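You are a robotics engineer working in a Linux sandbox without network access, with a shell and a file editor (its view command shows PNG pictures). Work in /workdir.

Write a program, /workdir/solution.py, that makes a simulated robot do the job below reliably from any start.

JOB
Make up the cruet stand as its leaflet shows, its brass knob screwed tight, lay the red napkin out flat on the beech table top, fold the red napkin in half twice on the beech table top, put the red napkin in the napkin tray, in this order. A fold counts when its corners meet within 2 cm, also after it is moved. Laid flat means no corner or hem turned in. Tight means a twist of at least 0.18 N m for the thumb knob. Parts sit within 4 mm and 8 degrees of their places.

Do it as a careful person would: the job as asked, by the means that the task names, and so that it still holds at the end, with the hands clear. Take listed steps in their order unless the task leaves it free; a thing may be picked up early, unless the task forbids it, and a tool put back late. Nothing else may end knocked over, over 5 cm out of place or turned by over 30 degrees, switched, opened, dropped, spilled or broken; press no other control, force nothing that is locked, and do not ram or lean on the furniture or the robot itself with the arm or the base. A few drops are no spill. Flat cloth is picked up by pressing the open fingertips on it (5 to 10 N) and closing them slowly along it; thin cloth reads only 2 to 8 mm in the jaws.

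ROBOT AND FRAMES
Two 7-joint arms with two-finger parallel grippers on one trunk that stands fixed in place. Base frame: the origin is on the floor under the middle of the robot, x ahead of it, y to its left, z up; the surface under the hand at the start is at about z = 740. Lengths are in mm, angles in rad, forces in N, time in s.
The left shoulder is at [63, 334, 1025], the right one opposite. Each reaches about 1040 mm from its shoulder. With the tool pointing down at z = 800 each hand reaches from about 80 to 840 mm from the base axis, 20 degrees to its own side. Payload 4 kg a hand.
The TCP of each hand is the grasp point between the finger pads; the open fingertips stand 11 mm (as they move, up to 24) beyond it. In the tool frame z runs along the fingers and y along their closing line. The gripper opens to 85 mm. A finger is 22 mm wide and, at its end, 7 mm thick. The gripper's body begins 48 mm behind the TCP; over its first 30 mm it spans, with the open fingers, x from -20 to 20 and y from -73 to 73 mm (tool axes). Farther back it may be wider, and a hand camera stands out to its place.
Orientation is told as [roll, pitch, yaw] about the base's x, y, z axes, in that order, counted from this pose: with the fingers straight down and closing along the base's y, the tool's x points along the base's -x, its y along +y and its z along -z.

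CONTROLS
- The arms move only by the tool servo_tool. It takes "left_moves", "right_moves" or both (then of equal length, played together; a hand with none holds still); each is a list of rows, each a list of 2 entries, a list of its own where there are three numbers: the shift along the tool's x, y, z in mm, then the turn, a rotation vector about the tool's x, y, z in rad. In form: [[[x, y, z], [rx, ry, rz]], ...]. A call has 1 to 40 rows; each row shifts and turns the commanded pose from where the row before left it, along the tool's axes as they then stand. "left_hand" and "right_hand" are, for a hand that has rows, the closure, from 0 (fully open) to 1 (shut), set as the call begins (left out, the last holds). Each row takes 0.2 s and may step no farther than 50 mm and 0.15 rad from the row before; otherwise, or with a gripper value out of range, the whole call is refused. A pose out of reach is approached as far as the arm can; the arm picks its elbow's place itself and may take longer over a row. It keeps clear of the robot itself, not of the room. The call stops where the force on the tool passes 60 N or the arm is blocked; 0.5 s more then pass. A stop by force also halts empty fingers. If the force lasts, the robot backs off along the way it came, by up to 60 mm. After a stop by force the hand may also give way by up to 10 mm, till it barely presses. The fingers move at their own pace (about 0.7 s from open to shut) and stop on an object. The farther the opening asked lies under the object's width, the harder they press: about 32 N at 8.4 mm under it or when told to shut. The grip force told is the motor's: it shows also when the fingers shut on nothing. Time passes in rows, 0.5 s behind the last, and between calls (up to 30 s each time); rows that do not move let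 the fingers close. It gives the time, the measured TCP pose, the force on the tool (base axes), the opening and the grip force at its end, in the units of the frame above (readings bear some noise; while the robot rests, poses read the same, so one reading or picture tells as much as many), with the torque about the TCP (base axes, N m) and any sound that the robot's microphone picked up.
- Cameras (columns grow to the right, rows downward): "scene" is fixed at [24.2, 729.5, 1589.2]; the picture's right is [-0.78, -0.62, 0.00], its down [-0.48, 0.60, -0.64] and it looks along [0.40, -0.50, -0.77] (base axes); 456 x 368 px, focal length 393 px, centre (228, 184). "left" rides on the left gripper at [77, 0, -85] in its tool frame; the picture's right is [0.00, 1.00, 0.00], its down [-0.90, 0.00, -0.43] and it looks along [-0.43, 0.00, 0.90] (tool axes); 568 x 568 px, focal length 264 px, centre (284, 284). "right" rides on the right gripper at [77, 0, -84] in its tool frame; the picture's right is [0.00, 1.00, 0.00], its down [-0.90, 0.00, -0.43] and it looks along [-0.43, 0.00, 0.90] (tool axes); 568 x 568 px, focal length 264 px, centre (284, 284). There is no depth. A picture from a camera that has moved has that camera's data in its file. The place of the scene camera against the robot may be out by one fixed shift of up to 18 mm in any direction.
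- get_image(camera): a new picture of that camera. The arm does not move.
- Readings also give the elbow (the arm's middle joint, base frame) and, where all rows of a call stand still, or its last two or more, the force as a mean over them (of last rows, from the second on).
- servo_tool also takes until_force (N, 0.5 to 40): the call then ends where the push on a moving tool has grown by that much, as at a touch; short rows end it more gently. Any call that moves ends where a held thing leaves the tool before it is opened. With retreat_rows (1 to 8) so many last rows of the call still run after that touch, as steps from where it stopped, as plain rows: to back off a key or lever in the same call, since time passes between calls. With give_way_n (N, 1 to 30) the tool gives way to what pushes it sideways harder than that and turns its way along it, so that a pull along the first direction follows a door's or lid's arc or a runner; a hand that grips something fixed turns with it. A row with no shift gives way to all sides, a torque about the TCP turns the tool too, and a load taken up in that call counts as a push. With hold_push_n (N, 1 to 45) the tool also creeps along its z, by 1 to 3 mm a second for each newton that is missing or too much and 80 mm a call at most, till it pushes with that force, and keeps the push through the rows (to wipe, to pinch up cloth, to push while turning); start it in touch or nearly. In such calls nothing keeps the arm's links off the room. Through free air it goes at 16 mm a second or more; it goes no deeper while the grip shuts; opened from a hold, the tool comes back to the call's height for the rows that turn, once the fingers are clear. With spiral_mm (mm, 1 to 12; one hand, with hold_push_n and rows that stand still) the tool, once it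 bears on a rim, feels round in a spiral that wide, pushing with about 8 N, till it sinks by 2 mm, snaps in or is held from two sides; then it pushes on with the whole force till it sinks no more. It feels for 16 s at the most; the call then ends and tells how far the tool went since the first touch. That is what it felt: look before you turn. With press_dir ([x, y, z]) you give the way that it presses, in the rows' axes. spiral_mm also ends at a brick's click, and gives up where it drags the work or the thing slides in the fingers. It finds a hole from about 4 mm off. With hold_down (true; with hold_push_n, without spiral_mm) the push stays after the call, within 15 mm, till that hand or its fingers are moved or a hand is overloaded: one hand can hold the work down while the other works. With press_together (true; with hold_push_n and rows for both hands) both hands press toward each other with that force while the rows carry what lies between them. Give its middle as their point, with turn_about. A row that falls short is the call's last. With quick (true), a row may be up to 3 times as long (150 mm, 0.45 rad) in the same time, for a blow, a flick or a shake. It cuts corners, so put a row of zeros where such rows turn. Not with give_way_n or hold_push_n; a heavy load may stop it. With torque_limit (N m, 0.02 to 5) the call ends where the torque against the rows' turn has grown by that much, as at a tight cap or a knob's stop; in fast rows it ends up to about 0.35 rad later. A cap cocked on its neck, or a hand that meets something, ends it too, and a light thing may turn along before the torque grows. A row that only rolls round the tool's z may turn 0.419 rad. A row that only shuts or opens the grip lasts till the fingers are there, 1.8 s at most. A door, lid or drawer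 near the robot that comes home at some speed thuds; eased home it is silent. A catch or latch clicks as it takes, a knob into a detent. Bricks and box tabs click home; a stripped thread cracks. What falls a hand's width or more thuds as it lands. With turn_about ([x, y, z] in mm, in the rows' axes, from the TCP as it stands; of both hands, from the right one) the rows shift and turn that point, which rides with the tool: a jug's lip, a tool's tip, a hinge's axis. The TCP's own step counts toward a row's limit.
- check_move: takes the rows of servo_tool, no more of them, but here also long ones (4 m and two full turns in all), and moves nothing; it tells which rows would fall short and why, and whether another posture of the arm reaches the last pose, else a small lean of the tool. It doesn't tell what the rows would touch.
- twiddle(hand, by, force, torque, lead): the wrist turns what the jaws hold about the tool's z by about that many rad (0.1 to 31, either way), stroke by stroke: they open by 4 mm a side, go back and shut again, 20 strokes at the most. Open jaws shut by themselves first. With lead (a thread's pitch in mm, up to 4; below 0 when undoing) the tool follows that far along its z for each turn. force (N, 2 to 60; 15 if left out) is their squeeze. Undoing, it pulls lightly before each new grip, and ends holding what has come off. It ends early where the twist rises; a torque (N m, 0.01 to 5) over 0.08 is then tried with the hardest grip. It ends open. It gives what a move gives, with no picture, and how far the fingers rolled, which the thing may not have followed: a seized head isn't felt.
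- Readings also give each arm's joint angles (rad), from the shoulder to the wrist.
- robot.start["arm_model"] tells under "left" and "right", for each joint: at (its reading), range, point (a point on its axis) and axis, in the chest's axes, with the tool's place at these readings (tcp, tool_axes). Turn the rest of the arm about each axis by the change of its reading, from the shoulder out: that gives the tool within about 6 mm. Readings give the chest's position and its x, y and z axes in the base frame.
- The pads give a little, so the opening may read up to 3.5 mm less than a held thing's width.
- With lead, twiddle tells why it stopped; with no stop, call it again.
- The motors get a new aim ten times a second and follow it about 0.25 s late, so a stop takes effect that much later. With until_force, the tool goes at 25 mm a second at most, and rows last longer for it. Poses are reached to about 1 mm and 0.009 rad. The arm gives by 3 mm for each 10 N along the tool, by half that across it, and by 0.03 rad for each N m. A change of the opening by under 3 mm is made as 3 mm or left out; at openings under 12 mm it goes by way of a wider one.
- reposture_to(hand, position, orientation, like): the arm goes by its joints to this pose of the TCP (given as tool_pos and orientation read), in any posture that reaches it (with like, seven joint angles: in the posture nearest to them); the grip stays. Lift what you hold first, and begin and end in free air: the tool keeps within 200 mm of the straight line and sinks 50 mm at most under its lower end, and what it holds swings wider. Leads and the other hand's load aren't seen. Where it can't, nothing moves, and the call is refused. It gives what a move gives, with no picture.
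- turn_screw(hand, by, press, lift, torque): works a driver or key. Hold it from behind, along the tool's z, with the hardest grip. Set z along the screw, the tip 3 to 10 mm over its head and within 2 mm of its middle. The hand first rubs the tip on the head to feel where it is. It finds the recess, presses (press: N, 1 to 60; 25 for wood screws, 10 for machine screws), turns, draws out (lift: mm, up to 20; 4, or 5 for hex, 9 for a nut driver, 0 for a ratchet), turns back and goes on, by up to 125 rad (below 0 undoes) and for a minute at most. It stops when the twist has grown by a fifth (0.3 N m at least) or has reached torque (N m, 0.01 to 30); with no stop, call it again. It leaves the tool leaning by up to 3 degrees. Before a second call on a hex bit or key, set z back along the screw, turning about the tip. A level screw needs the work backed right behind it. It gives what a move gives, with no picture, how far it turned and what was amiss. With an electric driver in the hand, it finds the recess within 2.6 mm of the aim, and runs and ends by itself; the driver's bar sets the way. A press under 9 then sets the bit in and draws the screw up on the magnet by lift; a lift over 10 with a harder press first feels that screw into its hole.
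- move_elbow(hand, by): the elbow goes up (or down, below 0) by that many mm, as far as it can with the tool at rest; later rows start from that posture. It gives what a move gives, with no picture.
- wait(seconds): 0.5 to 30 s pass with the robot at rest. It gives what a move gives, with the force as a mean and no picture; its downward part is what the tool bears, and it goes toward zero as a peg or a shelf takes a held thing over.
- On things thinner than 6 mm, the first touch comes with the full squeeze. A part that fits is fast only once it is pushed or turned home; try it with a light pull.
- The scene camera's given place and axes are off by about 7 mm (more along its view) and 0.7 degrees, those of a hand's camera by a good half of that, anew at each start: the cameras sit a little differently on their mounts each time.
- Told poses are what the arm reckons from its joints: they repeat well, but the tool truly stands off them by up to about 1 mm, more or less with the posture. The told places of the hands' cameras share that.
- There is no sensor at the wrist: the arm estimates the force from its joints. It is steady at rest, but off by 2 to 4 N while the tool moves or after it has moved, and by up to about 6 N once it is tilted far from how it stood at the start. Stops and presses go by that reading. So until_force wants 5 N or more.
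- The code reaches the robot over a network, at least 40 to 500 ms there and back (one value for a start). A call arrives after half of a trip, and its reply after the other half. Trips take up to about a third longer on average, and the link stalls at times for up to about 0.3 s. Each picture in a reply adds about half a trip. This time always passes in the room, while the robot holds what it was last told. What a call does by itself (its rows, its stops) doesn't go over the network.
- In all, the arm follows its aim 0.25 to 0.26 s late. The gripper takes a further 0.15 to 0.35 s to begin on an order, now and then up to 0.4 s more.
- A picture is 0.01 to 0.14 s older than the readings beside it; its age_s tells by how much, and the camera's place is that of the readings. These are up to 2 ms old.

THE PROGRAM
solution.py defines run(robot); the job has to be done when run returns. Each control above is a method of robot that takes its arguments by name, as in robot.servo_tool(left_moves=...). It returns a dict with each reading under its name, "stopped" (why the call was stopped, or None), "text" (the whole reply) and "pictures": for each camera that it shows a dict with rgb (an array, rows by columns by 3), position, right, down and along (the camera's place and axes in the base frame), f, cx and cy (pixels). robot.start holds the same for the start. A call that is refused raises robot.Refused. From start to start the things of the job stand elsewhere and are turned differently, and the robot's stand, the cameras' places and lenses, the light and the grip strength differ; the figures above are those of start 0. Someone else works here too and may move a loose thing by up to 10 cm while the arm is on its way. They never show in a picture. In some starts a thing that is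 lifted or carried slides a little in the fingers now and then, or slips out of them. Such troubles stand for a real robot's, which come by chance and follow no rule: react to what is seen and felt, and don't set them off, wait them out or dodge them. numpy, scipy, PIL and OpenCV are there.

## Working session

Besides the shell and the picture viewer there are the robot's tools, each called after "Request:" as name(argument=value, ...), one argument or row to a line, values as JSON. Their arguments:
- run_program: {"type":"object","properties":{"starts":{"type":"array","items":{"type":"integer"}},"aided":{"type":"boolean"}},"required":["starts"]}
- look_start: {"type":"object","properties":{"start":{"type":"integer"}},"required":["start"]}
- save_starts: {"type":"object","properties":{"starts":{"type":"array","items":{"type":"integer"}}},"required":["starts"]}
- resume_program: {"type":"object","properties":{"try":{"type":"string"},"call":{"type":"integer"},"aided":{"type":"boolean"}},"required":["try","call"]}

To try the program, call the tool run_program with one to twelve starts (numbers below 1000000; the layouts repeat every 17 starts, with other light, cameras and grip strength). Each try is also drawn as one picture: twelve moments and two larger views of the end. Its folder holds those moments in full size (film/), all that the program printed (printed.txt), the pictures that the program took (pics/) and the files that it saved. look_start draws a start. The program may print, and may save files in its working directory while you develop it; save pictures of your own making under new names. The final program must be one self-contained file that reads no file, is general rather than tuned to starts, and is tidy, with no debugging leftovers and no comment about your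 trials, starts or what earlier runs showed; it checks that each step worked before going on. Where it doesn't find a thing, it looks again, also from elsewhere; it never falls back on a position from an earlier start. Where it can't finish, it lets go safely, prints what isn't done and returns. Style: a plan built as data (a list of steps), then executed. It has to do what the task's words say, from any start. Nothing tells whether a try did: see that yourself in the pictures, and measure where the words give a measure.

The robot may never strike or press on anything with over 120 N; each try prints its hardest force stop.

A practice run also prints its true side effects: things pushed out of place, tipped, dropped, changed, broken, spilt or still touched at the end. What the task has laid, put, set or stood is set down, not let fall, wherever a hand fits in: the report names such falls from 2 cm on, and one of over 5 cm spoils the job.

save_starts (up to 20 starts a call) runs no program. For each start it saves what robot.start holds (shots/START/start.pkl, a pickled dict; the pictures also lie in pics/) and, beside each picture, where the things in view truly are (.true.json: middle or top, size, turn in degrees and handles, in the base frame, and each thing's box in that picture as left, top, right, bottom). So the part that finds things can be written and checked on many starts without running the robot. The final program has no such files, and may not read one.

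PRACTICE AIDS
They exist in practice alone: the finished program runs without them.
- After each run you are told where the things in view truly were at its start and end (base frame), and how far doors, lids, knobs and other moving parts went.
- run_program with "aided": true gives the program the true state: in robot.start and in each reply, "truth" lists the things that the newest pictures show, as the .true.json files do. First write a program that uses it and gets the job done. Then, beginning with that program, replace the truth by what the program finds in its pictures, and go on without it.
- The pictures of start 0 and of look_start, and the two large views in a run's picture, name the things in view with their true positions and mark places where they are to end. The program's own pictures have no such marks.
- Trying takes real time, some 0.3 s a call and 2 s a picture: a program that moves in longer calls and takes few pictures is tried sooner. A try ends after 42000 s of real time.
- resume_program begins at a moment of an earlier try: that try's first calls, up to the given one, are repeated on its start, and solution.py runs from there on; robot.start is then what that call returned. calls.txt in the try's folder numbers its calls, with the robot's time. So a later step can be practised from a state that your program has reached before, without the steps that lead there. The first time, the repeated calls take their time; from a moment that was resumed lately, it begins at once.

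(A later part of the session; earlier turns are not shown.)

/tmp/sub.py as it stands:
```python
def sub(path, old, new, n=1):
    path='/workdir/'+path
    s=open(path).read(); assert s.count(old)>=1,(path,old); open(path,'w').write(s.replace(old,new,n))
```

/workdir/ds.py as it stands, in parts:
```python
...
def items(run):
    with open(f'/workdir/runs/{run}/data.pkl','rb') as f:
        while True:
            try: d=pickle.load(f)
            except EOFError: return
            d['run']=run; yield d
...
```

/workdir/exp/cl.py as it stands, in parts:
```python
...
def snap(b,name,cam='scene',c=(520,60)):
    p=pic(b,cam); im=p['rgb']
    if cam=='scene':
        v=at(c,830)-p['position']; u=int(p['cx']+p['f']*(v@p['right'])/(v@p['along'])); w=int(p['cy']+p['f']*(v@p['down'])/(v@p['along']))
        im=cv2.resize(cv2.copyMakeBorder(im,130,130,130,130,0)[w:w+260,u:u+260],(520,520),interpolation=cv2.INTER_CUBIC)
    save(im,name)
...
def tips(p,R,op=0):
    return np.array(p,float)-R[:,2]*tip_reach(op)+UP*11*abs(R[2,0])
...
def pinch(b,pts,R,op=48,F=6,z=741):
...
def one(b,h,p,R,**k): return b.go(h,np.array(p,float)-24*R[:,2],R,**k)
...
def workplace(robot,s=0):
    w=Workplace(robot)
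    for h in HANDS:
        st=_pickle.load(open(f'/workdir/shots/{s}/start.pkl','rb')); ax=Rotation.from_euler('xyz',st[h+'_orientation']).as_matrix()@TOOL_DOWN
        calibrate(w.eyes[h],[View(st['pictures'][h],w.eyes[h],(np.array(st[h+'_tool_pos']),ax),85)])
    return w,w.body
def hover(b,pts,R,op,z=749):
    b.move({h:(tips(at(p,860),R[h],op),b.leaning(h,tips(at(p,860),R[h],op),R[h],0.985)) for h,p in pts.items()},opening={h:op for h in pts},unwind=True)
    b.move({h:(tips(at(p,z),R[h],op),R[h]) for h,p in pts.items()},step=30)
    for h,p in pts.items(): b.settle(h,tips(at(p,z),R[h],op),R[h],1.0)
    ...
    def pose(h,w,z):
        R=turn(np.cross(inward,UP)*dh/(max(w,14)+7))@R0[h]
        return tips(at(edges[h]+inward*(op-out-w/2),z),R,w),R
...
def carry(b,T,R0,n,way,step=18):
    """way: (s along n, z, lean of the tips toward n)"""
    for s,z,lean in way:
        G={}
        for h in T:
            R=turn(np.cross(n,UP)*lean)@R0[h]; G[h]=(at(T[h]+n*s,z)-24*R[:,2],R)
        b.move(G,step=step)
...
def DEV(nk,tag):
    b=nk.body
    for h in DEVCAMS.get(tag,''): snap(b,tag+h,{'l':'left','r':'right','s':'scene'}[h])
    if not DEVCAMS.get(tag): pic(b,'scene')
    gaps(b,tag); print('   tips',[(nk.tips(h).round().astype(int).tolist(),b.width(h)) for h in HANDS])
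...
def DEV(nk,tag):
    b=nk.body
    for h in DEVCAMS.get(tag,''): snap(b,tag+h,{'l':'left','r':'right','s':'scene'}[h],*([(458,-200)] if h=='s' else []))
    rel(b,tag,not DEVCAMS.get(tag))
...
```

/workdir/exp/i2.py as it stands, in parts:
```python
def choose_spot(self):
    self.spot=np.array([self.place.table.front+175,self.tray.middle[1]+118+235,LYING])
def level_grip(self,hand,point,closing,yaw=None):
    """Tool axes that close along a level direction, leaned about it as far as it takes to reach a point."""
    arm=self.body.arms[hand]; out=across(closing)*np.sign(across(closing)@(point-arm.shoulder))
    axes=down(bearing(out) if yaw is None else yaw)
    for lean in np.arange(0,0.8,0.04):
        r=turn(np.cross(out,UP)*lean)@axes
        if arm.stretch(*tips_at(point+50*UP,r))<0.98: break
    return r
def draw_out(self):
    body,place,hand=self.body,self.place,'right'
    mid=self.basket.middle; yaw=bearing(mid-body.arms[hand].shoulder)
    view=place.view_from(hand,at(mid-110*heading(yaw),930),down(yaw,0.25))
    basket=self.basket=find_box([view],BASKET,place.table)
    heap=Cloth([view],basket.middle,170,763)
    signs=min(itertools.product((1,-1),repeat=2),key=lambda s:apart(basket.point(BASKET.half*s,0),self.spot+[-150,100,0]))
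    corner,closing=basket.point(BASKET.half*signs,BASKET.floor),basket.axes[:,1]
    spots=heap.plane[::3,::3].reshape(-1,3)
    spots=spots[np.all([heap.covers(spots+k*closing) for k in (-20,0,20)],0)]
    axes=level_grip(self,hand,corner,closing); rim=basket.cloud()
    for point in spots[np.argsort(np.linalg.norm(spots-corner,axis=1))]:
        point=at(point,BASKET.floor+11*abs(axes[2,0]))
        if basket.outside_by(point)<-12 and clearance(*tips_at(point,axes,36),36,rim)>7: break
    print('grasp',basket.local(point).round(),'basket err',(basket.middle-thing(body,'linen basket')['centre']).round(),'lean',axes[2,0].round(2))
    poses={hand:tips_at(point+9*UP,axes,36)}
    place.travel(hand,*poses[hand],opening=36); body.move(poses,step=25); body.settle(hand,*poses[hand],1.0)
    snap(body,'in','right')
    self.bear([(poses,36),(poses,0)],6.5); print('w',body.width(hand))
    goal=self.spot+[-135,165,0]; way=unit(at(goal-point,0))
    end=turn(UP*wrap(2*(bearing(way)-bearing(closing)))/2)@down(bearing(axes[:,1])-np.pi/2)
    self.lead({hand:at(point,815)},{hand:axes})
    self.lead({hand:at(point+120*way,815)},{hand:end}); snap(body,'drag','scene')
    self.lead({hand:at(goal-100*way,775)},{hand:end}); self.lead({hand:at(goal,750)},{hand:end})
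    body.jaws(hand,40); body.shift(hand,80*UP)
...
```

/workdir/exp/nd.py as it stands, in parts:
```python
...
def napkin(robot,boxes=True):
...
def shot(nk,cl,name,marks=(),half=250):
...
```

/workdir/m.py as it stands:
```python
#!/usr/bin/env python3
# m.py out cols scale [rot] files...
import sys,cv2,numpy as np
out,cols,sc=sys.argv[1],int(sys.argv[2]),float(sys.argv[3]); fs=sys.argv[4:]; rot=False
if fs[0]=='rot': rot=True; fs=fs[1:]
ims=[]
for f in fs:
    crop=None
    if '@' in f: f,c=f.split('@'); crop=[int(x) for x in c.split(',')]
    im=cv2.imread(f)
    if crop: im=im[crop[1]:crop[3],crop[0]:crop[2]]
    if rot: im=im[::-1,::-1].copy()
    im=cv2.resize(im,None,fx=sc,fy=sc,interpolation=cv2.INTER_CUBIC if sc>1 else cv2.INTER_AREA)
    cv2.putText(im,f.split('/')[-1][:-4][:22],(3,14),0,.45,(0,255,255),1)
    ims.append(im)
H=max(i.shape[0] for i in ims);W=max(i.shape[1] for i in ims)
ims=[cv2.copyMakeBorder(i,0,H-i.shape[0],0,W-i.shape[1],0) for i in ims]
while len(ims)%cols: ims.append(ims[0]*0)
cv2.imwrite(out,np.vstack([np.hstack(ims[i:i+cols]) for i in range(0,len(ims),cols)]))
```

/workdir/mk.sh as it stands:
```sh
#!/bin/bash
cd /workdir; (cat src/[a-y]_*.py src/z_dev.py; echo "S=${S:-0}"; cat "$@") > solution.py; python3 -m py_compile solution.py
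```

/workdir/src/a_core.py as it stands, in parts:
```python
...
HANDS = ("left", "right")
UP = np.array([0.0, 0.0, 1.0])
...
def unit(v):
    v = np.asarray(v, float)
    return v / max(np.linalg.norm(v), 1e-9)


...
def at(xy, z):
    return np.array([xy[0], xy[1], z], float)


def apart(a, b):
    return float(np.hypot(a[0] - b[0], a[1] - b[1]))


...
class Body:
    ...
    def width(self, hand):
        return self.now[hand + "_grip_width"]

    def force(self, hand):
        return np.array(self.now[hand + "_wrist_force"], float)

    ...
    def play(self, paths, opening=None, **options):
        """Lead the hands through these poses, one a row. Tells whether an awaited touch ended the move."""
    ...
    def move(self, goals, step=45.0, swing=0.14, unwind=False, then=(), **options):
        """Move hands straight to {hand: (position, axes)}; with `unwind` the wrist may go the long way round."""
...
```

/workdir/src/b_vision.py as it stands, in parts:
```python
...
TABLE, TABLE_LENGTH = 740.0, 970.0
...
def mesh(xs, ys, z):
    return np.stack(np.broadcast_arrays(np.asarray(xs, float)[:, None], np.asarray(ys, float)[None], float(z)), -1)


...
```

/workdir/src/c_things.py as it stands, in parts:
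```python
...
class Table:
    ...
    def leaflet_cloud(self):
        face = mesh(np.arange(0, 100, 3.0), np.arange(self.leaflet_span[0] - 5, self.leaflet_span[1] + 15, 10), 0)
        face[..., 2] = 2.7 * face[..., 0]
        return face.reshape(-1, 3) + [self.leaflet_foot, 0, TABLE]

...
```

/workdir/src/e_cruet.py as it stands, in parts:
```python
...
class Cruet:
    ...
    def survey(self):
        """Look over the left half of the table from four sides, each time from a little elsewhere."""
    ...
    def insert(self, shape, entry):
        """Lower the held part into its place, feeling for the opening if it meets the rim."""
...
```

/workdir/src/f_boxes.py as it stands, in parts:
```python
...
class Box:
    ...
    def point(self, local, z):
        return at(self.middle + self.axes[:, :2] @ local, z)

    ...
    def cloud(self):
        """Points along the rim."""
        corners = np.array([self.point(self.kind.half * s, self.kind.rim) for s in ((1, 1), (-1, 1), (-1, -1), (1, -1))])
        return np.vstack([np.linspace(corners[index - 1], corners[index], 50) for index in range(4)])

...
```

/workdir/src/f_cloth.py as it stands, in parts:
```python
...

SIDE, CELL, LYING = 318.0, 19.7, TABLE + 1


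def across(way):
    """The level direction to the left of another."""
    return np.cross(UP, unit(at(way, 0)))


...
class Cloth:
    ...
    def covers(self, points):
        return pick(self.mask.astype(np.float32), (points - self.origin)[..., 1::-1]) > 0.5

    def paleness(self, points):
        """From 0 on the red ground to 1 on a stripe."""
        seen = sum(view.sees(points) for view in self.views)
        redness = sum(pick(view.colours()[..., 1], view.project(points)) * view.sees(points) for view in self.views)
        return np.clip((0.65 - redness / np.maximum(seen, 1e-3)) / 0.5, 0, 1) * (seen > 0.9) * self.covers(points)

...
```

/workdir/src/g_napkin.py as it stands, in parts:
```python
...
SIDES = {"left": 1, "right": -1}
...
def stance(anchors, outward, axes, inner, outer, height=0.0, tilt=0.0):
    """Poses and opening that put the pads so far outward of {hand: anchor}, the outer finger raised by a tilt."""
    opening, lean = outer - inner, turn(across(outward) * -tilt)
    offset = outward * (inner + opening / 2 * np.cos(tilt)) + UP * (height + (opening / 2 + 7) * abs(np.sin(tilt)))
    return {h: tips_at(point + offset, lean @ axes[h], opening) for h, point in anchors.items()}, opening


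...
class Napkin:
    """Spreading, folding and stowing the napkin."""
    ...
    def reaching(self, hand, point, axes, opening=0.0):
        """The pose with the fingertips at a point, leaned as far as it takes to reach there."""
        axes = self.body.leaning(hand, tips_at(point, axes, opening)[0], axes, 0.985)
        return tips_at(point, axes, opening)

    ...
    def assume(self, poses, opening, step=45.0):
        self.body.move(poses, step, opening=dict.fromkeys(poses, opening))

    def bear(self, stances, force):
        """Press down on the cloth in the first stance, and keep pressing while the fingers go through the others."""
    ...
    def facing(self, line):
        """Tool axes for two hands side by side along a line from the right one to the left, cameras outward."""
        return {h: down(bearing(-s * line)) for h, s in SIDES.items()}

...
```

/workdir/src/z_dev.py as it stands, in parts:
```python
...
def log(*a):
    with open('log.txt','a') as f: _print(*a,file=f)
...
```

Request:
resume_program(
  try="087_start4",
  call=302,
  aided=true,
)

```text
start 4: the program ran to its end; ended at 683 s after 20 calls; force stops 0; side effects: none; picture: runs/089_start4/film.png
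truly, at the start (base frame, mm): cruet stand middle [565.0, 253.0, 803.0], turned -69.0 degrees; handle post middle [419.0, 491.0, 796.0], turned -93.0 degrees; salt shaker middle [400.0, 207.0, 778.0], turned 45.0 degrees; pepper shaker middle [279.0, 488.0, 778.0], turned 118.0 degrees; sesame oil cruet middle [468.0, 397.0, 784.0], turned -160.0 degrees; rice vinegar cruet middle [373.0, 306.0, 784.0], turned 91.0 degrees; thumb knob middle [346.0, 537.0, 756.0], turned 165.0 degrees; red napkin middle [661.0, -243.0, 770.0], its own corners [[610.0, -124.0, 759.0], [573.0, -307.0, 756.0], [730.0, -357.0, 757.0], [742.0, -178.0, 757.0]], 32% lying open; beech table top top [598.0, 50.0, 740.0], turned -90.0 degrees; napkin tray top [408.0, -270.0, 745.0], turned -90.0 degrees; linen basket middle [659.0, -244.0, 758.0], turned -95.0 degrees; peg board middle [389.0, 492.0, 755.0], turned -93.0 degrees; napkin tray middle [408.0, -270.0, 754.0], turned -90.0 degrees; leaflet middle [800.0, 292.0, 873.0], turned -86.0 degrees
truly, at the end (base frame, mm): cruet stand middle [563.0, 441.0, 803.0], turned -69.0 degrees; handle post middle [562.0, 441.0, 810.0], turned -75.0 degrees; salt shaker middle [512.0, 462.0, 790.0], turned 30.0 degrees; pepper shaker middle [540.0, 390.0, 790.0], turned -159.0 degrees; sesame oil cruet middle [584.0, 491.0, 796.0], turned 87.0 degrees; rice vinegar cruet middle [614.0, 418.0, 796.0], turned -120.0 degrees; thumb knob middle [563.0, 441.0, 865.0], turned 165.0 degrees; red napkin middle [415.0, 107.0, 749.0], its own corners [[266.0, 259.0, 744.0], [451.0, 40.0, 742.0], [523.0, -50.0, 741.0], [455.0, 31.0, 747.0]], 38% lying open; beech table top top [598.0, 50.0, 740.0], turned -90.0 degrees; napkin tray top [408.0, -270.0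, 745.0], turned -90.0 degrees; peg board middle [389.0, 492.0, 755.0], turned -92.0 degrees
grasp [-67.  82.] basket err [ 4. -1. -3.] lean 0.0
w 2.0
out      call 20 t 682.5 open 0.38 area 0.333 [[266, 259, 744], [451, 40, 742], [523, -50, 741], [455, 31, 747]]
```

```bash
cd /workdir; python3 m.py v/a.png 3 0.9 runs/088_*/s0*.png runs/089_*/s0*.png
```

```text
(no output)
```

View /workdir/v/a.png

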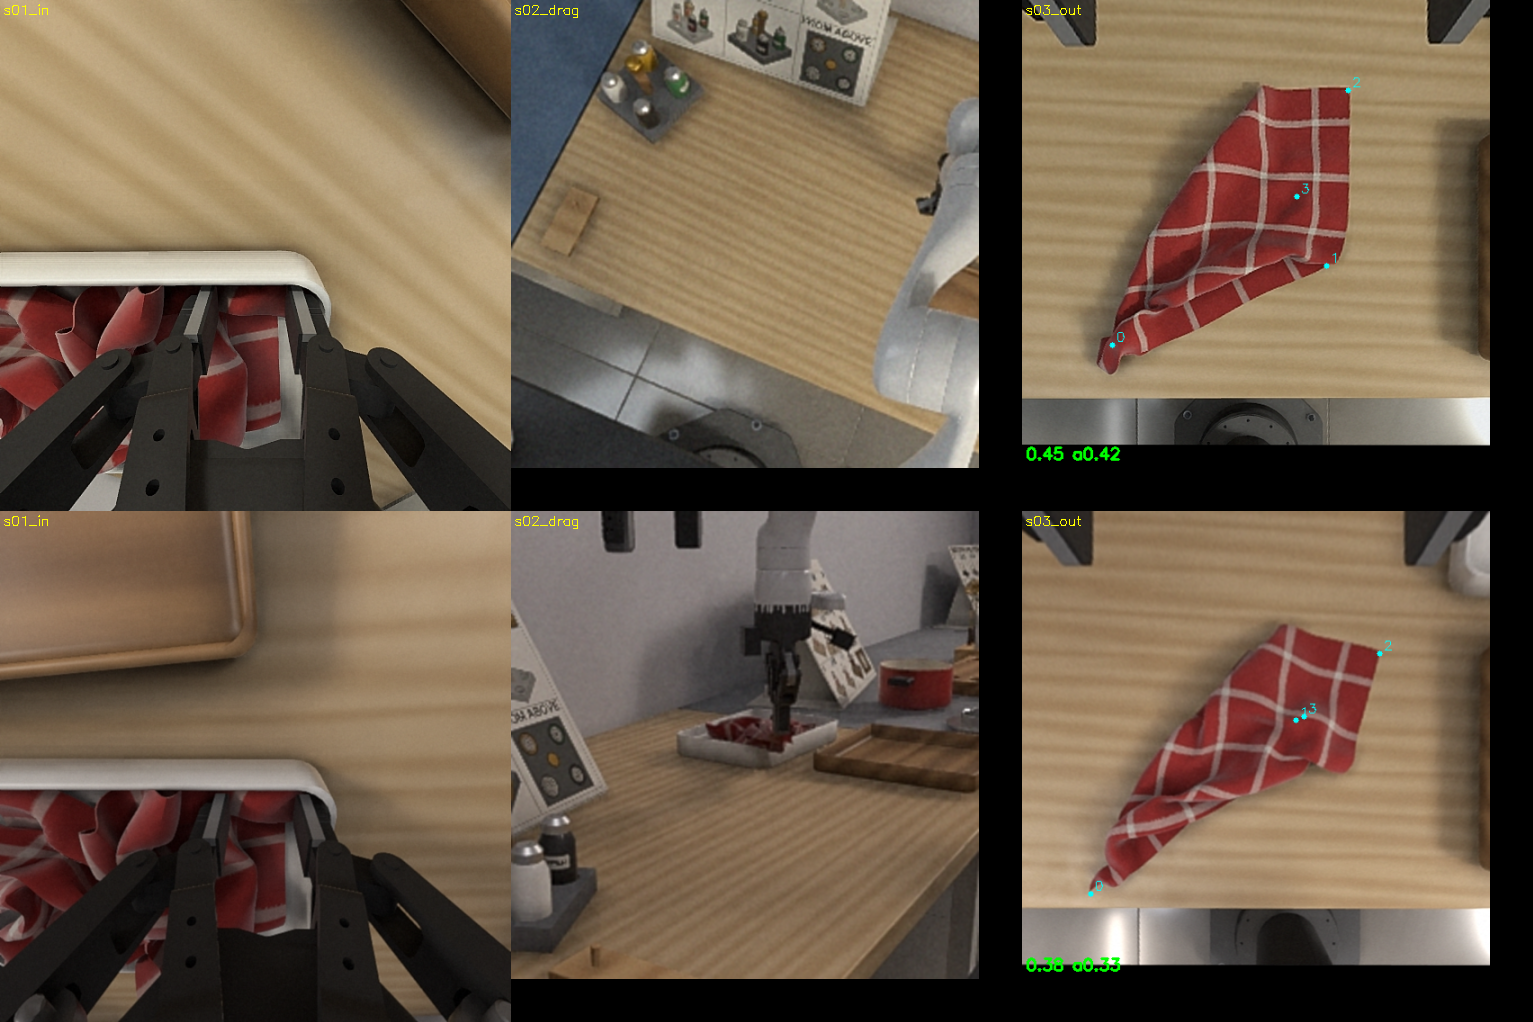

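```bash
cd /workdir
cat >> src/f_cloth.py <<'P'

    def peaks(self):
        """The jutting points of the outline, each with its likeness to a flat corner of the napkin."""
        line = ndimage.gaussian_filter1d(self.outline, 2, axis=0, mode="wrap")
        before, after = np.roll(line, 30, 0) - line, np.roll(line, -30, 0) - line
        sharpness = (before * after).sum(1) / np.linalg.norm(before, axis=1) / np.linalg.norm(after, axis=1)
        sharpness[~self.covers(line + (before + after) / 3)] = -1
        peaks = []
        for index in np.flatnonzero((sharpness == ndimage.maximum_filter1d(sharpness, 50, mode="wrap")) & (sharpness > -0.8)):
            ways = [unit(line[(index + 56 * sign) % len(line)] - line[(index + 12 * sign) % len(line)]) for sign in (1, -1)]
            steps = np.arange(6, 74, 2.0)
            patch = line[index] + steps[:, None, None] * ways[0] + steps[:, None] * ways[1]
            pale, likeness = self.paleness(patch), 0.0
            for first, second in itertools.product(np.arange(30, 46, 2), repeat=2):
                stripes = np.add.outer(np.abs(steps - first) < 3, np.abs(steps - second) < 3)
                likeness = max(likeness, np.corrcoef(stripes.ravel(), pale.ravel() + 1e-6 * stripes.ravel())[0, 1])
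            likeness *= self.covers(patch).mean() ** 2 * np.clip(2.5 - 3 * abs(ways[0] @ ways[1]), 0, 1)
            peaks.append(Peak(line[index], unit(before[index] + after[index]), likeness))
        return peaks
P
python3 - <<'P'
import sys; sys.path.insert(0,'/tmp')
from sub import sub
sub('src/f_cloth.py','''TABLE + 1

''','''TABLE + 1
Peak = collections.namedtuple("Peak", "point inward likeness")

''')
s=open('/workdir/exp/i2.py').read()
s=s[:s.index('def run')].replace("    snap(body,'in','right')\n","").replace("; snap(body,'drag','scene')","")
s=s.replace(s[:s.index('def level_grip')],'''def choose_spot(self):
    table=self.place.table; cloud=np.vstack([self.tray.cloud(),self.basket.cloud(),self.stand.cloud()[::5],table.leaflet_cloud()[:60]])
    spots=mesh(max(table.front+180,480)+np.arange(0,30,10),self.tray.middle[1]+np.arange(300,440,5),LYING).reshape(-1,3)
    room=(np.abs(spots[:,None,:2]-cloud[None,:,:2])-[30,0]).max(2).min(1)
    self.spot=spots[np.argmax(np.minimum(room,215)-0.15*np.abs(spots[:,1]))]; print('spot',self.spot,room.max())
''')
open('/workdir/exp/fl.py','w').write(s+'''
def take(self,points):
    """Pinch the cloth at two points; gives the line from the right hand to the left one."""
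    points=dict(zip(HANDS,sorted(points,key=lambda p:-p[1])))
    line=unit(at(points['left']-points['right'],0))
    self.pinch(points,across(line),self.facing(line)); print('   widths',[self.body.width(h) for h in HANDS])
    return line
def lay(self,cloth,points):
    body=self.body; line=take(self,points); X,Y=np.eye(3)[:2]
    middle,span=np.mean(points,0),apart(*points)
    way=X*np.sign(-across(line)@(middle-cloth.middle))
    self.carry(middle,line,span-10,TABLE+110)
    high=self.spot+0*X
    self.carry(high,Y,span-10,TABLE+335,30)
    wide={h:self.reaching(h,at(high+s*235*Y,TABLE+335),self.facing(Y)[h]) for h,s in SIDES.items()}
    for _ in range(3):
        body.move(wide,step=10,until_force=6)
        pull=(body.force('right')-body.force('left'))[1]/2
        span=apart(self.tips('left'),self.tips('right')); print('   span',round(span),'pull',round(pull,1),[body.width(h) for h in HANDS])
        if pull>3.5: break
    DEV(self,'taut')
    span-=8; hang=SIDE-25 if span<330 else 235
    end=self.spot+way*(SIDE/2-24)
    for back,height in ((hang+25,hang+25),(hang-5,hang-25),(0.45*hang,0.3*hang),(40,22),(0,9)):
        self.carry(end-back*way,Y,span,TABLE+height,20)
    poses={h:body.aim[h] for h in HANDS}
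    self.bear([(poses,0),(poses,48)],5)
    body.move({h:(body.aim[h][0]+70*UP,None) for h in HANDS})
def inward(peak,by=30): return peak.point+by*peak.inward
def marks(cl):
    P=cl.peaks(); print('   peaks',[(p.point[:2].astype(int).tolist(),round(p.likeness,2)) for p in P]); return [p.point for p in P]
''')
P
cat > exp/i3.py <<'P'
def run(robot):
    nk,b=napkin(robot); cl=nk.survey(); marks(cl)
    pair=max(itertools.combinations(cl.peaks(),2),key=lambda p:apart(p[0].point,p[1].point))
    lay(nk,cl,[inward(p) for p in pair]); cl=nk.survey(); shot(nk,cl,'pass1',marks(cl))
P
S=4 ./mk.sh exp/cl.py exp/nd.py exp/fl.py exp/i3.py; tail -1 runs/089*/calls.txt runs/088*/calls.txt
```

```text
tail: option used in invalid context -- 1
```

Request:
resume_program(
  try="089_start4",
  call=322,
  aided=true,
)

```text
start 4: the program crashed; ended at 719 s after 21 calls; force stops 1, the hardest at 65 N; side effects: tt tray is still touched; tt napkin is still touched; picture: runs/090_start4/film.png
truly, at the start (base frame, mm): cruet stand middle [565.0, 253.0, 803.0], turned -69.0 degrees; handle post middle [419.0, 491.0, 796.0], turned -93.0 degrees; salt shaker middle [400.0, 207.0, 778.0], turned 45.0 degrees; pepper shaker middle [279.0, 488.0, 778.0], turned 118.0 degrees; sesame oil cruet middle [468.0, 397.0, 784.0], turned -160.0 degrees; rice vinegar cruet middle [373.0, 306.0, 784.0], turned 91.0 degrees; thumb knob middle [346.0, 537.0, 756.0], turned 165.0 degrees; red napkin middle [661.0, -243.0, 770.0], its own corners [[610.0, -124.0, 759.0], [573.0, -307.0, 756.0], [730.0, -357.0, 757.0], [742.0, -178.0, 757.0]], 32% lying open; beech table top top [598.0, 50.0, 740.0], turned -90.0 degrees; napkin tray top [408.0, -270.0, 745.0],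 turned -90.0 degrees; linen basket middle [659.0, -244.0, 758.0], turned -95.0 degrees; peg board middle [389.0, 492.0, 755.0], turned -93.0 degrees; napkin tray middle [408.0, -270.0, 754.0], turned -90.0 degrees; leaflet middle [800.0, 292.0, 873.0], turned -86.0 degrees
truly, at the end (base frame, mm): cruet stand middle [563.0, 441.0, 803.0], turned -69.0 degrees; handle post middle [562.0, 441.0, 810.0], turned -75.0 degrees; salt shaker middle [512.0, 462.0, 790.0], turned 30.0 degrees; pepper shaker middle [540.0, 390.0, 790.0], turned -159.0 degrees; sesame oil cruet middle [584.0, 491.0, 796.0], turned 87.0 degrees; rice vinegar cruet middle [614.0, 418.0, 796.0], turned -120.0 degrees; thumb knob middle [563.0, 441.0, 865.0], turned 165.0 degrees; red napkin middle [486.0, 263.0, 753.0], its own corners [[359.0, 343.0, 762.0], [511.0, 235.0, 741.0], [572.0, 296.0, 741.0], [477.0, 295.0, 741.0]], 29% lying open; beech table top top [598.0, 50.0, 740.0], turned -90.0 degrees; napkin tray top [371.0, -266.0, 745.0], turned -87.0 degrees; napkin tray middle [371.0, -266.0, 754.0], turned -87.0 degrees; peg board middle [389.0, 492.0, 755.0], turned -92.0 degrees; linen basket middle [657.0, -244.0, 758.0], turned -94.0 degrees; splash collar middle [373.0, -565.0, 753.0], turned -90.0 degrees; leaflet middle [800.0, 292.0, 873.0], turned -86.0 degrees
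spot [480.          74.65788696 741.        ] 190.0
   peaks [([272, 257], np.float64(0.05)), ([397, -14], np.float64(0.33)), ([522, -46], np.float64(0.82)), ([550, 52], np.float64(0.23))]
   widths [2.9, 2.3]
(left the tool)
   span 452 pull -1.0 [2.9, 0.0]
   span 470 pull -1.2 [2.9, 0.0]
   span 470 pull -1.2 [2.9, 0.0]
taut     [[489, 346, 1088], [447, 294, 872], [578, 300, 741], [405, 271, 856]]
Traceback (most recent call last):
  File "solution.py", line 2111, in run
    lay(nk,cl,[inward(p) for p in pair]); cl=nk.survey(); shot(nk,cl,'pass1',marks(cl))
    ~~~^^^^^^^^^^^^^^^^^^^^^^^^^^^^^^^^^
  File "solution.py", line 2101, in lay
    self.carry(end-back*way,Y,span,TABLE+height,20)
    ~~~~~~~~~~^^^^^^^^^^^^^^^^^^^^^^^^^^^^^^^^^^^^^
  File "solution.py", line 1682, in carry
    self.spread({h: at(middle + s * span / 2 * line, height) for h, s in SIDES.items()}, line, step, lean)
    ~~~~~~~~~~~^^^^^^^^^^^^^^^^^^^^^^^^^^^^^^^^^^^^^^^^^^^^^^^^^^^^^^^^^^^^^^^^^^^^^^^^^^^^^^^^^^^^^^^^^^^
  File "solution.py", line 1679, in spread
    self.lead(points, axes, step=step)
    ~~~~~~~~~^^^^^^^^^^^^^^^^^^^^^^^^^
  File "solution.py", line 1617, in lead
    return self.body.move({h: self.reaching(h, p, axes[h], opening) for h, p in points.items()}, step, **options)
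           ~~~~~~~~~~~~~~^^^^^^^^^^^^^^^^^^^^^^^^^^^^^^^^^^^^^^^^^^^^^^^^^^^^^^^^^^^^^^^^^^^^^^^^^^^^^^^^^^^^^^^^
  File "solution.py", line 234, in move
    return self.play({h: glide(self.aim[h], g, count, spins[h]) for h, g in goals.items()}, **options)
           ~~~~~~~~~^^^^^^^^^^^^^^^^^^^^^^^^^^^^^^^^^^^^^^^^^^^^^^^^^^^^^^^^^^^^^^^^^^^^^^^^^^^^^^^^^^
  File "solution.py", line 1907, in _play2
    try: return _play(self,*a,**k)
                ~~~~~^^^^^^^^^^^^^
  File "solution.py", line 198, in play
    raise Failed(stopped)
<run_path>.Failed: stopped in row 3 (right hand): the force on the tool passed its limit at 65 N (the readings are from after the stop); the commanded pose is now the measured one
```

```bash
cd /workdir; S=9 ./mk.sh exp/cl.py exp/nd.py exp/fl.py exp/i3.py
```

```text
(no output)
```

Request:
resume_program(
  try="088_start9",
  call=321,
  aided=true,
)

```text
start 9: the program ran to its end; ended at 1025 s after 31 calls; force stops 0; side effects: none; picture: runs/091_start9/film.png
truly, at the start (base frame, mm): cruet stand middle [713.0, 286.0, 803.0], turned -107.0 degrees; handle post middle [474.0, 369.0, 796.0], turned -90.0 degrees; salt shaker middle [661.0, 56.0, 778.0], turned -145.0 degrees; pepper shaker middle [393.0, 155.0, 778.0], turned 102.0 degrees; sesame oil cruet middle [511.0, 15.0, 784.0], turned -92.0 degrees; rice vinegar cruet middle [544.0, 281.0, 784.0], turned -110.0 degrees; thumb knob middle [389.0, 411.0, 756.0], turned -48.0 degrees; red napkin middle [860.0, -357.0, 770.0], its own corners [[746.0, -296.0, 759.0], [832.0, -462.0, 756.0], [985.0, -403.0, 757.0], [883.0, -255.0, 757.0]], 32% lying open; beech table top top [698.0, -50.0, 740.0], turned -90.0 degrees; napkin tray top [508.0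, -370.0, 745.0], turned -90.0 degrees; napkin tray middle [508.0, -370.0, 754.0], turned -90.0 degrees; peg board middle [444.0, 369.0, 755.0], turned -90.0 degrees; leaflet middle [928.0, 187.0, 873.0], turned -88.0 degrees
truly, at the end (base frame, mm): cruet stand middle [714.0, 341.0, 803.0], turned -107.0 degrees; handle post middle [713.0, 341.0, 810.0], turned -90.0 degrees; salt shaker middle [688.0, 389.0, 790.0], turned 154.0 degrees; pepper shaker middle [664.0, 315.0, 790.0], turned 132.0 degrees; sesame oil cruet middle [763.0, 366.0, 796.0], turned 118.0 degrees; rice vinegar cruet middle [739.0, 292.0, 796.0], turned 10.0 degrees; thumb knob middle [714.0, 341.0, 865.0], turned -40.0 degrees; red napkin middle [548.0, 181.0, 751.0], its own corners [[669.0, 283.0, 746.0], [508.0, 231.0, 741.0], [538.0, 182.0, 741.0], [469.0, 199.0, 745.0]], 35% lying open; beech table top top [698.0, -50.0, 740.0], turned -90.0 degrees; napkin tray top [508.0, -370.0, 745.0], turned -90.0 degrees; peg board middle [444.0, 369.0, 755.0], turned -90.0 degrees
spot [530.           1.77459535 741.        ] 253.66403792077026
   peaks [([496, -106], np.float64(0.31)), ([678, -117], np.float64(0.87)), ([680, -29], np.float64(0.03)), ([381, 138], np.float64(0.0))]
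   widths [2.6, 2.9]
   span 390 pull 3.2 [2.6, 2.9]
(left the tool)
   span 442 pull 0.5 [2.6, 0.0]
   span 469 pull -0.1 [2.6, 0.0]
taut     [[519, 264, 1073], [569, 224, 875], [592, 170, 753], [477, 201, 869]]
   peaks [([418, 153], np.float64(0.28)), ([485, 83], np.float64(0.03)), ([694, 294], np.float64(0.0)), ([473, 265], np.float64(0.28))]
pass1    call 31 t 1024.6 open 0.35 area 0.325 [[669, 283, 746], [508, 231, 741], [538, 182, 741], [469, 199, 745]]
```

```bash
cd /workdir; python3 m.py v/a.png 3 0.9 runs/090_*/s0*.png runs/091_*/s0*.png
```

```text
[ WARN:0@0.007] global loadsave.cpp:275 findDecoder imread_('runs/090_*/s0*.png'): can't open/read file: check file path/integrity
Traceback (most recent call last):
  File "/workdir/m.py", line 13, in <module>
    im=cv2.resize(im,None,fx=sc,fy=sc,interpolation=cv2.INTER_CUBIC if sc>1 else cv2.INTER_AREA)
cv2.error: OpenCV(4.12.0) /io/opencv/modules/imgproc/src/resize.cpp:4208: error: (-215:Assertion failed) !ssize.empty() in function 'resize'
```

View /workdir/v/a.png

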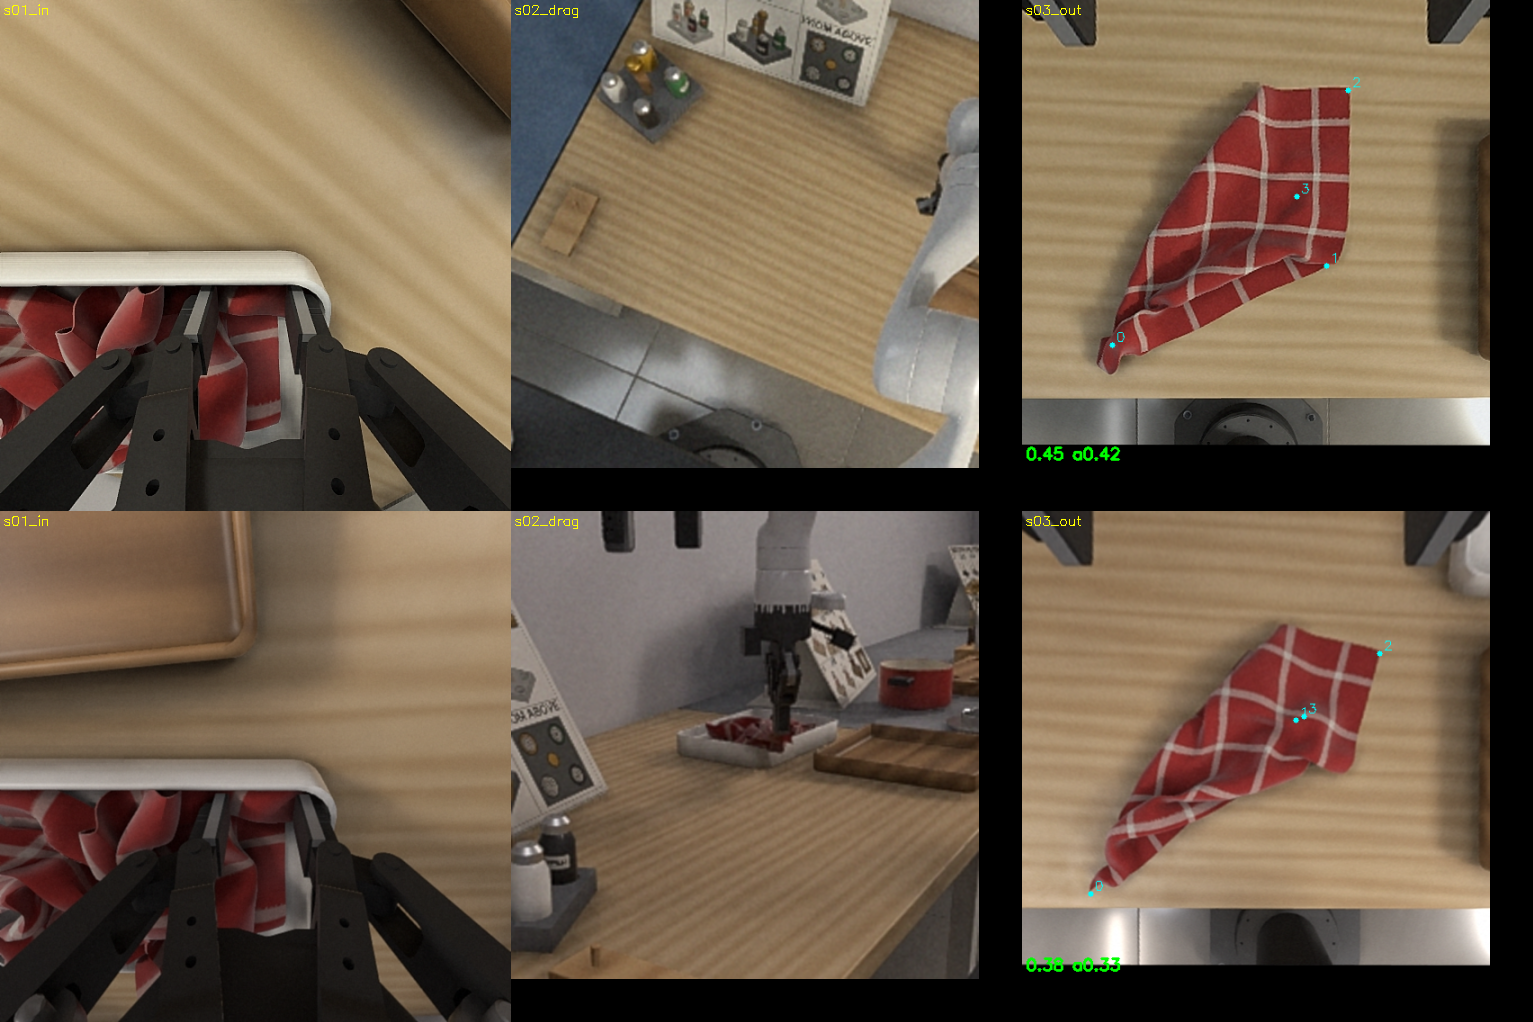

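```bash
cd /workdir; cat > lg.sh <<'P'
#!/bin/bash
# compact log of a run: lg.sh RUN from to
d=$(ls -d /workdir/runs/$1*|head -1); sed -n "${2:-1},${3:-999}p" $d/log.txt | sed 's/ q\[[^]]*\]//g; s/servo //; s/\.[0-9]\([],]\)/\1/g; s/, /,/g' | cut -c1-${4:-200}
P
chmod +x lg.sh; ./lg.sh 090 9 22; ./lg.sh 091 10 20
```

```text
#9 697.6 L7 [289,231,764] [0,-0,-0.86] F[0,1,2] w48.4 g0.1 R7 [510,-18,762] [-0,0,2.28] F[0,-1,7] w48.7 g2.0  [3s] 
#10 699.6 L7 [289,233,764] [0,-0,-0.86] F[1,2,7] w2.9 g24.8 R7 [507,-21,765] [-0,0,2.28] F[-1,-2,6] w2.3 g3.3  [5s] 
#11 701.1 L5 [293,229,872] [-0,0,-0.86] F[1,1,1] w2.9 g24.9 R5 [502,-18,871] [-0,0,2.28] F[-1,-2,-1] w2.3 g2.4  [5s] 
#12 704.4 L10 [480,235,1096] [-0,0,-1.57] F[1,2,1] w2.9 g24.9 R10 [481,-86,1098] [0,0,1.57] F[-2,-1,0] w2.3 g2.7  [10s] 
#13 707.4 L8 [480,300,1099] [-0,-0,-1.57] F[0,1,0] w2.9 g24.6 R8 [481,-150,1098] [0,-0,1.57] F[0,-1,0] w0.0 g19.7 stopped in row 8 (right hand): the held thing left the tool; the commanded  [9s] 
#14 708.3 L1 [479,309,1098] [-0,0,-1.57] F[1,1,1] w2.9 g25.1 R1 [480,-160,1099] [0,-0,1.57] F[0,-1,-1] w0.0 g20.7  [3s] 
#15 709.1 L1 [479,309,1098] [-0,0,-1.57] F[1,1,1] w2.9 g24.7 R1 [480,-160,1099] [0,-0,1.57] F[0,-1,-1] w0.0 g19.6  [3s] 
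#16   pic scene [[489,346,1088],[447,294,872],[578,300,741],[405,271,856]] 0.11
#17 711.3 L8 [604,306,1023] [-0,-0,-1.57] F[2,2,0] w2.9 g24.3 R8 [604,-156,1024] [0.01,-0,1.57] F[-2,0,2] w0.0 g19.7  [8s] 
#18 713.2 L3 [575,307,973] [-0,0,-1.57] F[1,1,2] w2.9 g24.9 R3 [575,-156,973] [0,-0,1.57] F[-1,-1,0] w0.0 g20.0  [7s] 
#19 715.8 L10 [450,306,833] [-0,0,-1.57] F[1,1,1] w2.9 g24.6 R10 [449,-156,834] [0,-0,1.57] F[-1,-1,0] w0.0 g20.5  [10s] 
#20 717.3 L5 [385,306,786] [-0,0,-1.57] F[2,2,1] w2.9 g24.4 R5 [387,-154,791] [-0.01,-0,1.57] F[2,1,14] w0.0 g14.6  [7s] 
#21 718.7 L3 [349,306,773] [-0,0,-1.57] F[0,1,2] w2.9 g24.7 R3 [351,-153,792] [-0.02,-0.02,1.57] F[1,0,2] w0.0 g20.3 stopped in row 3 (right hand): the force on the tool passed its limit at 65 [5s] {'
#10 974.5 R1 [657,-97,770] [0,0,2] F[2,-1,0] w48.3 g0.0  [2s] 
#11 976.8 L7 [411,128,762] [-0,-0,-0.74] F[0,3,5] w48.3 g0.3 R7 [656,-95,762] [0,0,2] F[1,-1,8] w48.6 g1.7  [5s] 
#12 979.1 L7 [410,128,765] [0,-0.01,-0.74] F[1,1,7] w2.6 g28.1 R7 [657,-96,765] [-0,0,2.41] F[0,-1,7] w2.9 g4.8  [7s] 
#13 981.3 L5 [412,125,870] [-0,0.01,-0.74] F[1,1,-3] w2.6 g27.8 R5 [651,-94,869] [0.01,-0,2] F[2,-1,1] w2.9 g4.7  [8s] 
#14 984.8 L9 [529,163,1098] [0,-0,-1.57] F[0,1,-1] w2.6 g27.9 R9 [531,-160,1097] [0,0,1.57] F[0,0,0] w2.9 g4.6  [12s] 
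#15 987.5 L8 [528,196,1098] [0,-0.01,-1.58] F[0,-3,-1] w2.6 g27.5 R8 [530,-194,1098] [-0,-0.01,1.58] F[1,3,0] w2.9 g4.5 stopped in row 5 (left hand): the force on the tool changed by as much as w [11s
#16 989.3 L5 [530,222,1098] [-0,0,-1.57] F[0,-1,-2] w2.6 g27.5 R5 [530,-219,1098] [0,0.01,1.57] F[2,0,0] w0.0 g22.3 stopped in row 4 (right hand): the held thing left the tool; the commanded  [8s] 
#17 991.5 L2 [530,236,1099] [-0,0,-1.57] F[1,0,-2] w2.6 g27.9 R2 [528,-232,1100] [-0,0,1.57] F[2,0,0] w0.0 g22.3  [10s] 
#18   pic scene [[519,264,1073],[569,224,875],[592,170,753],[477,201,869]] 0.09
#19 994.6 L8 [404,232,1023] [0,0,-1.57] F[1,2,0] w2.6 g27.2 R8 [403,-227,1024] [-0,0,1.57] F[1,0,0] w0.0 g23.1  [12s] 
#20 996.3 L3 [435,232,973] [-0,0,-1.57] F[0,0,1] w2.6 g28.0 R3 [433,-228,974] [0,0,1.57] F[1,-2,0] w0.0 g22.6  [7s] 
```

```bash
cd /workdir; ./lg.sh 024 8 17; ./lg.sh 074 8 16; grep -h "w[1-9]\.[0-9] g" runs/0[2-8]*/log.txt | grep -o "w[1-9]\.[0-9] g[0-9.]*" | awk '{g=substr($2,2)+0; k=(g<8)?"weak":((g<18)?"mid":"full"); n[k]++} END{for(k in n) print k,n[k]}'
```

```text
#8 214.4 R1 [379,-31,770] [0,0,-3.13] F[-1,0,-1] w47.9 g0.1  [1s] 
#9 216.4 L6 [377,193,762] [0,0.01,-3.13] F[-1,0,7] w47.9 g0.8 R6 [379,-30,762] [0,0,-3.13] F[-2,-3,7] w47.9 g0.9  [5s] 
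#10 222.5 L3 [378,191,770] [0,0.01,-3.13] F[2,-3,6] w2.3 g32.3 R3 [379,-29,765] [0,0,-3.13] F[-1,2,5] w2.3 g4.7  [27s] 
#11   pic left [[645,264,741],[371,212,741],[373,-42,740],[647,-43,741]] 0.82
#12 225.3 L7 [419,177,921] [-0,-0,-3.14] F[1,0,-1] w1.7 g31.6 R7 [418,-37,922] [0,0.01,3.14] F[0,1,0] w2.3 g5.1  [12s] 
#13 227.7 L8 [561,175,1108] [0,-0.01,3.14] F[0,1,0] w1.7 g32.2 R8 [561,-35,1107] [0,-0,3.14] F[1,-1,-1] w2.3 g4.4  [10s] 
#14   pic scene [[605,221,787],[557,165,1047],[554,-40,1070],[606,-75,822]] 0.17
#15 229.5 L5 [559,179,1108] [0.01,-0.01,3.13] F[0,-2,-1] w2.0 g32.2 R5 [560,-40,1108] [-0,-0,-3.14] F[-1,0,0] w2.3 g5.1 stopped in row 2 (right hand): the force on the tool changed by as much as  [7s]
#16   pic scene [[569,211,783],[556,160,1051],[553,-43,1070],[623,-70,823]] 0.15
#17 232.3 L7 [725,177,1083] [0.05,0.24,-3.13] F[0,0,-1] w1.7 g31.8 R7 [723,-38,1081] [-0.15,0.32,3.12] F[0,1,1] w2.3 g4.7  [11s] 
#8 434.3 L2 [477,240,832] [0,0,-1.57] F[0,1,1] w47.5 g0.0 R2 [483,-12,834] [-0,-0,1.58] F[-1,-1,0] w48.5 g0.0  [1s] 
#9 435.6 L3 [477,241,768] [0,0,-1.57] F[-1,0,0] w47.5 g0.1 R3 [482,-13,769] [0,-0,1.58] F[-2,1,-1] w48.5 g0.1  [1s] 
#10 436.6 L1 [478,240,769] [0,0,-1.56] F[-1,0,0] w47.5 g0.1  [1s] 
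#11 438.8 L7 [478,241,762] [0,0,-1.56] F[-2,1,7] w47.9 g1.2 R7 [483,-12,762] [-0,-0,1.58] F[-2,0,7] w48.8 g1.8  [4s] 
#12 440.9 L7 [479,239,765] [0,0,-1.58] F[1,1,7] w2.3 g4.7 R7 [482,-11,765] [-0,0,1.58] F[-1,1,7] w2.0 g4.4  [6s] 
#13   pic left [[623,276,741],[345,273,748],[342,-45,741],[623,-43,741]] 0.88
#14   pic right [[623,276,741],[345,273,748],[342,-45,741],[623,-43,741]] 0.88
#15 444.8 L7 [478,240,919] [-0,0,-1.57] F[0,0,0] w2.3 g4.5 R7 [481,-13,918] [0,0,1.58] F[-1,-1,0] w2.0 g4.2  [12s] 
#16   pic scene [[474,274,751],[469,266,755],[486,-45,752],[503,-40,754]] 0.11
weak 301
mid 165
full 440
```

```bash
cd /workdir; python3 - <<'P'
import re,glob
for d in sorted(glob.glob('runs/0[2-9]*/log.txt')):
    seq={'L':[],'R':[]}; out=[]
    for line in open(d):
        for h,n,w,g in re.findall(r' ([LR])(\d+) \[.*?w([\d.]+) g([\d.]+)',line):
            w,g=float(w),float(g)
            if w<10: seq[h].append(f'{w}/{g:.0f}')
            elif seq[h]:
                s=seq[h]; c=[s[0]]+[b for a,b in zip(s,s[1:]) if abs(float(a.split('/')[1])-float(b.split('/')[1]))>3]
                out.append(h+':'+'>'.join(c)); seq[h]=[]
    if out and int(d[5:8])>=40 and int(d[5:8])%2==0: print(d[5:8],'  '.join(out))
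P
```

```text
040 L:1.7/32  R:2.0/32
044 L:1.7/32  R:2.0/30
050 L:0.0/24  L:2.3/11  R:2.0/24  L:2.3/26  R:2.6/14
052 R:0.0/23
054 L:1.7/32  R:2.0/32
056 L:4.0/5>2.6/32  R:4.0/8
058 R:3.6/8
060 L:0.0/25  L:4.0/4>2.0/32  R:2.0/24  L:5.0/6>2.0/32  R:2.6/10
062 R:8.9/0  R:8.9/0
066 L:2.6/5  R:2.3/11
072 L:2.0/7  R:2.0/11  L:8.9/31  R:7.9/5>2.6/31  R:7.3/20>3.6/32
074 L:2.3/5  R:2.0/4
078 R:1.7/10  R:2.6/31  R:9.6/1>2.6/12
082 L:9.6/32  R:2.3/32
084 L:2.0/32  R:7.9/18  L:2.3/32  R:2.6/32
088 R:2.6/11
```

```bash
cd /workdir; cat > exp/i4.py <<'P'
def run(robot):
    w,b=workplace(robot); nk=Napkin(w); X,Y=np.eye(3)[:2]; axes=nk.facing(Y)
    def g(): return ' '.join(f"{b.width(h)}/{b.now[h+'_grip_force']:.0f}" for h in HANDS)
    def still(o,rows=1,**k): b.play({h:[b.aim[h]]*rows for h in HANDS},dict.fromkeys(HANDS,o),**k); b.aim.update({h:b.pose(h) for h in HANDS}); return g()
    first=True
    for x,v in ((400,1),(450,2),(500,3),(560,1),(420,2),(480,3)):
        poses,op=stance({'left':np.array([x,220,749.]),'right':np.array([x,10,749.])},X,axes,-24,24)
        if first: nk.hover(poses,op); first=False
        else: nk.assume(poses,op)
        t=b.now['time_s']
        if v==1: nk.bear([(poses,op),(poses,0)],6.5); r=[g(),still(0),still(0,3),still(5),still(0)]
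        if v==2: nk.bear([(poses,op),(poses,14)],6.5); r=[g(),still(0)]
        if v==3: nk.bear([(poses,op)],6.5); r=[still(0,3,hold_push_n=6.5),still(0)]
        print(v,r,round(b.now['time_s']-t,1))
        nk.bear([(poses,0),(poses,48)],5); b.move({h:(b.aim[h][0]+25*UP,None) for h in HANDS})
P
./mk.sh exp/cl.py exp/i4.py
```

```text
(no output)
```

Request:
resume_program(
  try="060_start0",
  call=173,
  aided=true,
)

```text
start 0: the program ran to its end; ended at 528 s after 55 calls; force stops 1, the hardest at 88 N; side effects: tt napkin is still touched; picture: runs/092_start0/film.png
truly, at the start (base frame, mm): cruet stand middle [625.0, 358.0, 803.0], turned -108.0 degrees; handle post middle [487.0, 543.0, 796.0], turned -90.0 degrees; salt shaker middle [344.0, 370.0, 778.0], turned -42.0 degrees; pepper shaker middle [376.0, 288.0, 778.0], turned 62.0 degrees; sesame oil cruet middle [481.0, 378.0, 784.0], turned -110.0 degrees; rice vinegar cruet middle [376.0, 443.0, 784.0], turned -11.0 degrees; thumb knob middle [441.0, 585.0, 751.0], turned -153.0 degrees; red napkin middle [765.0, -213.0, 770.0], its own corners [[749.0, -84.0, 759.0], [663.0, -251.0, 756.0], [801.0, -341.0, 757.0], [862.0, -172.0, 757.0]], 32% lying open; beech table top top [648.0, 100.0, 740.0], turned -90.0 degrees; napkin tray top [458.0, -220.0, 745.0], turned -90.0 degrees; napkin tray middle [458.0, -220.0, 754.0], turned -90.0 degrees; peg board middle [457.0, 543.0, 755.0], turned -90.0 degrees; leaflet middle [848.0, 332.0, 873.0], turned -89.0 degrees
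truly, at the end (base frame, mm): cruet stand middle [625.0, 358.0, 803.0], turned -108.0 degrees; handle post middle [487.0, 543.0, 796.0], turned -90.0 degrees; salt shaker middle [344.0, 370.0, 778.0], turned -42.0 degrees; pepper shaker middle [377.0, 300.0, 778.0], turned 45.0 degrees; sesame oil cruet middle [481.0, 378.0, 784.0], turned -110.0 degrees; rice vinegar cruet middle [376.0, 443.0, 784.0], turned -11.0 degrees; thumb knob middle [441.0, 585.0, 751.0], turned -153.0 degrees; red napkin middle [472.0, 113.0, 745.0], its own corners [[621.0, 277.0, 741.0], [330.0, 256.0, 749.0], [350.0, -54.0, 741.0], [593.0, -25.0, 741.0]], 82% lying open; beech table top top [648.0, 100.0, 740.0], turned -90.0 degrees; napkin tray middle [458.0, -220.0, 754.0], turned -90.0 degrees; peg board middle [457.0, 543.0, 755.0], turned -90.0 degrees; linen basket middle [764.0, -214.0, 758.0], turned -111.0 degrees; leaflet middle [848.0, 332.0, 873.0], turned -89.0 degrees
1 ['9.2/32 2.0/12', '9.2/32 2.0/12', '9.2/32 2.0/12', '10.6/20 2.0/19', '9.2/32 1.7/32'] 10.6
2 ['14.5/1 13.9/2', '2.0/12 1.7/32'] 10.7
3 ['2.3/5 2.3/11', '2.3/4 2.3/11'] 9.3
1 ['2.3/5 2.3/5', '2.3/5 2.3/5', '2.3/5 2.3/5', '5.0/0 5.0/1', '2.0/32 2.0/32'] 10.5
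2 ['13.9/2 14.5/1', '2.0/32 2.3/6'] 10.1
3 ['2.0/5 3.3/5', '2.0/6 3.3/6'] 9.3
```

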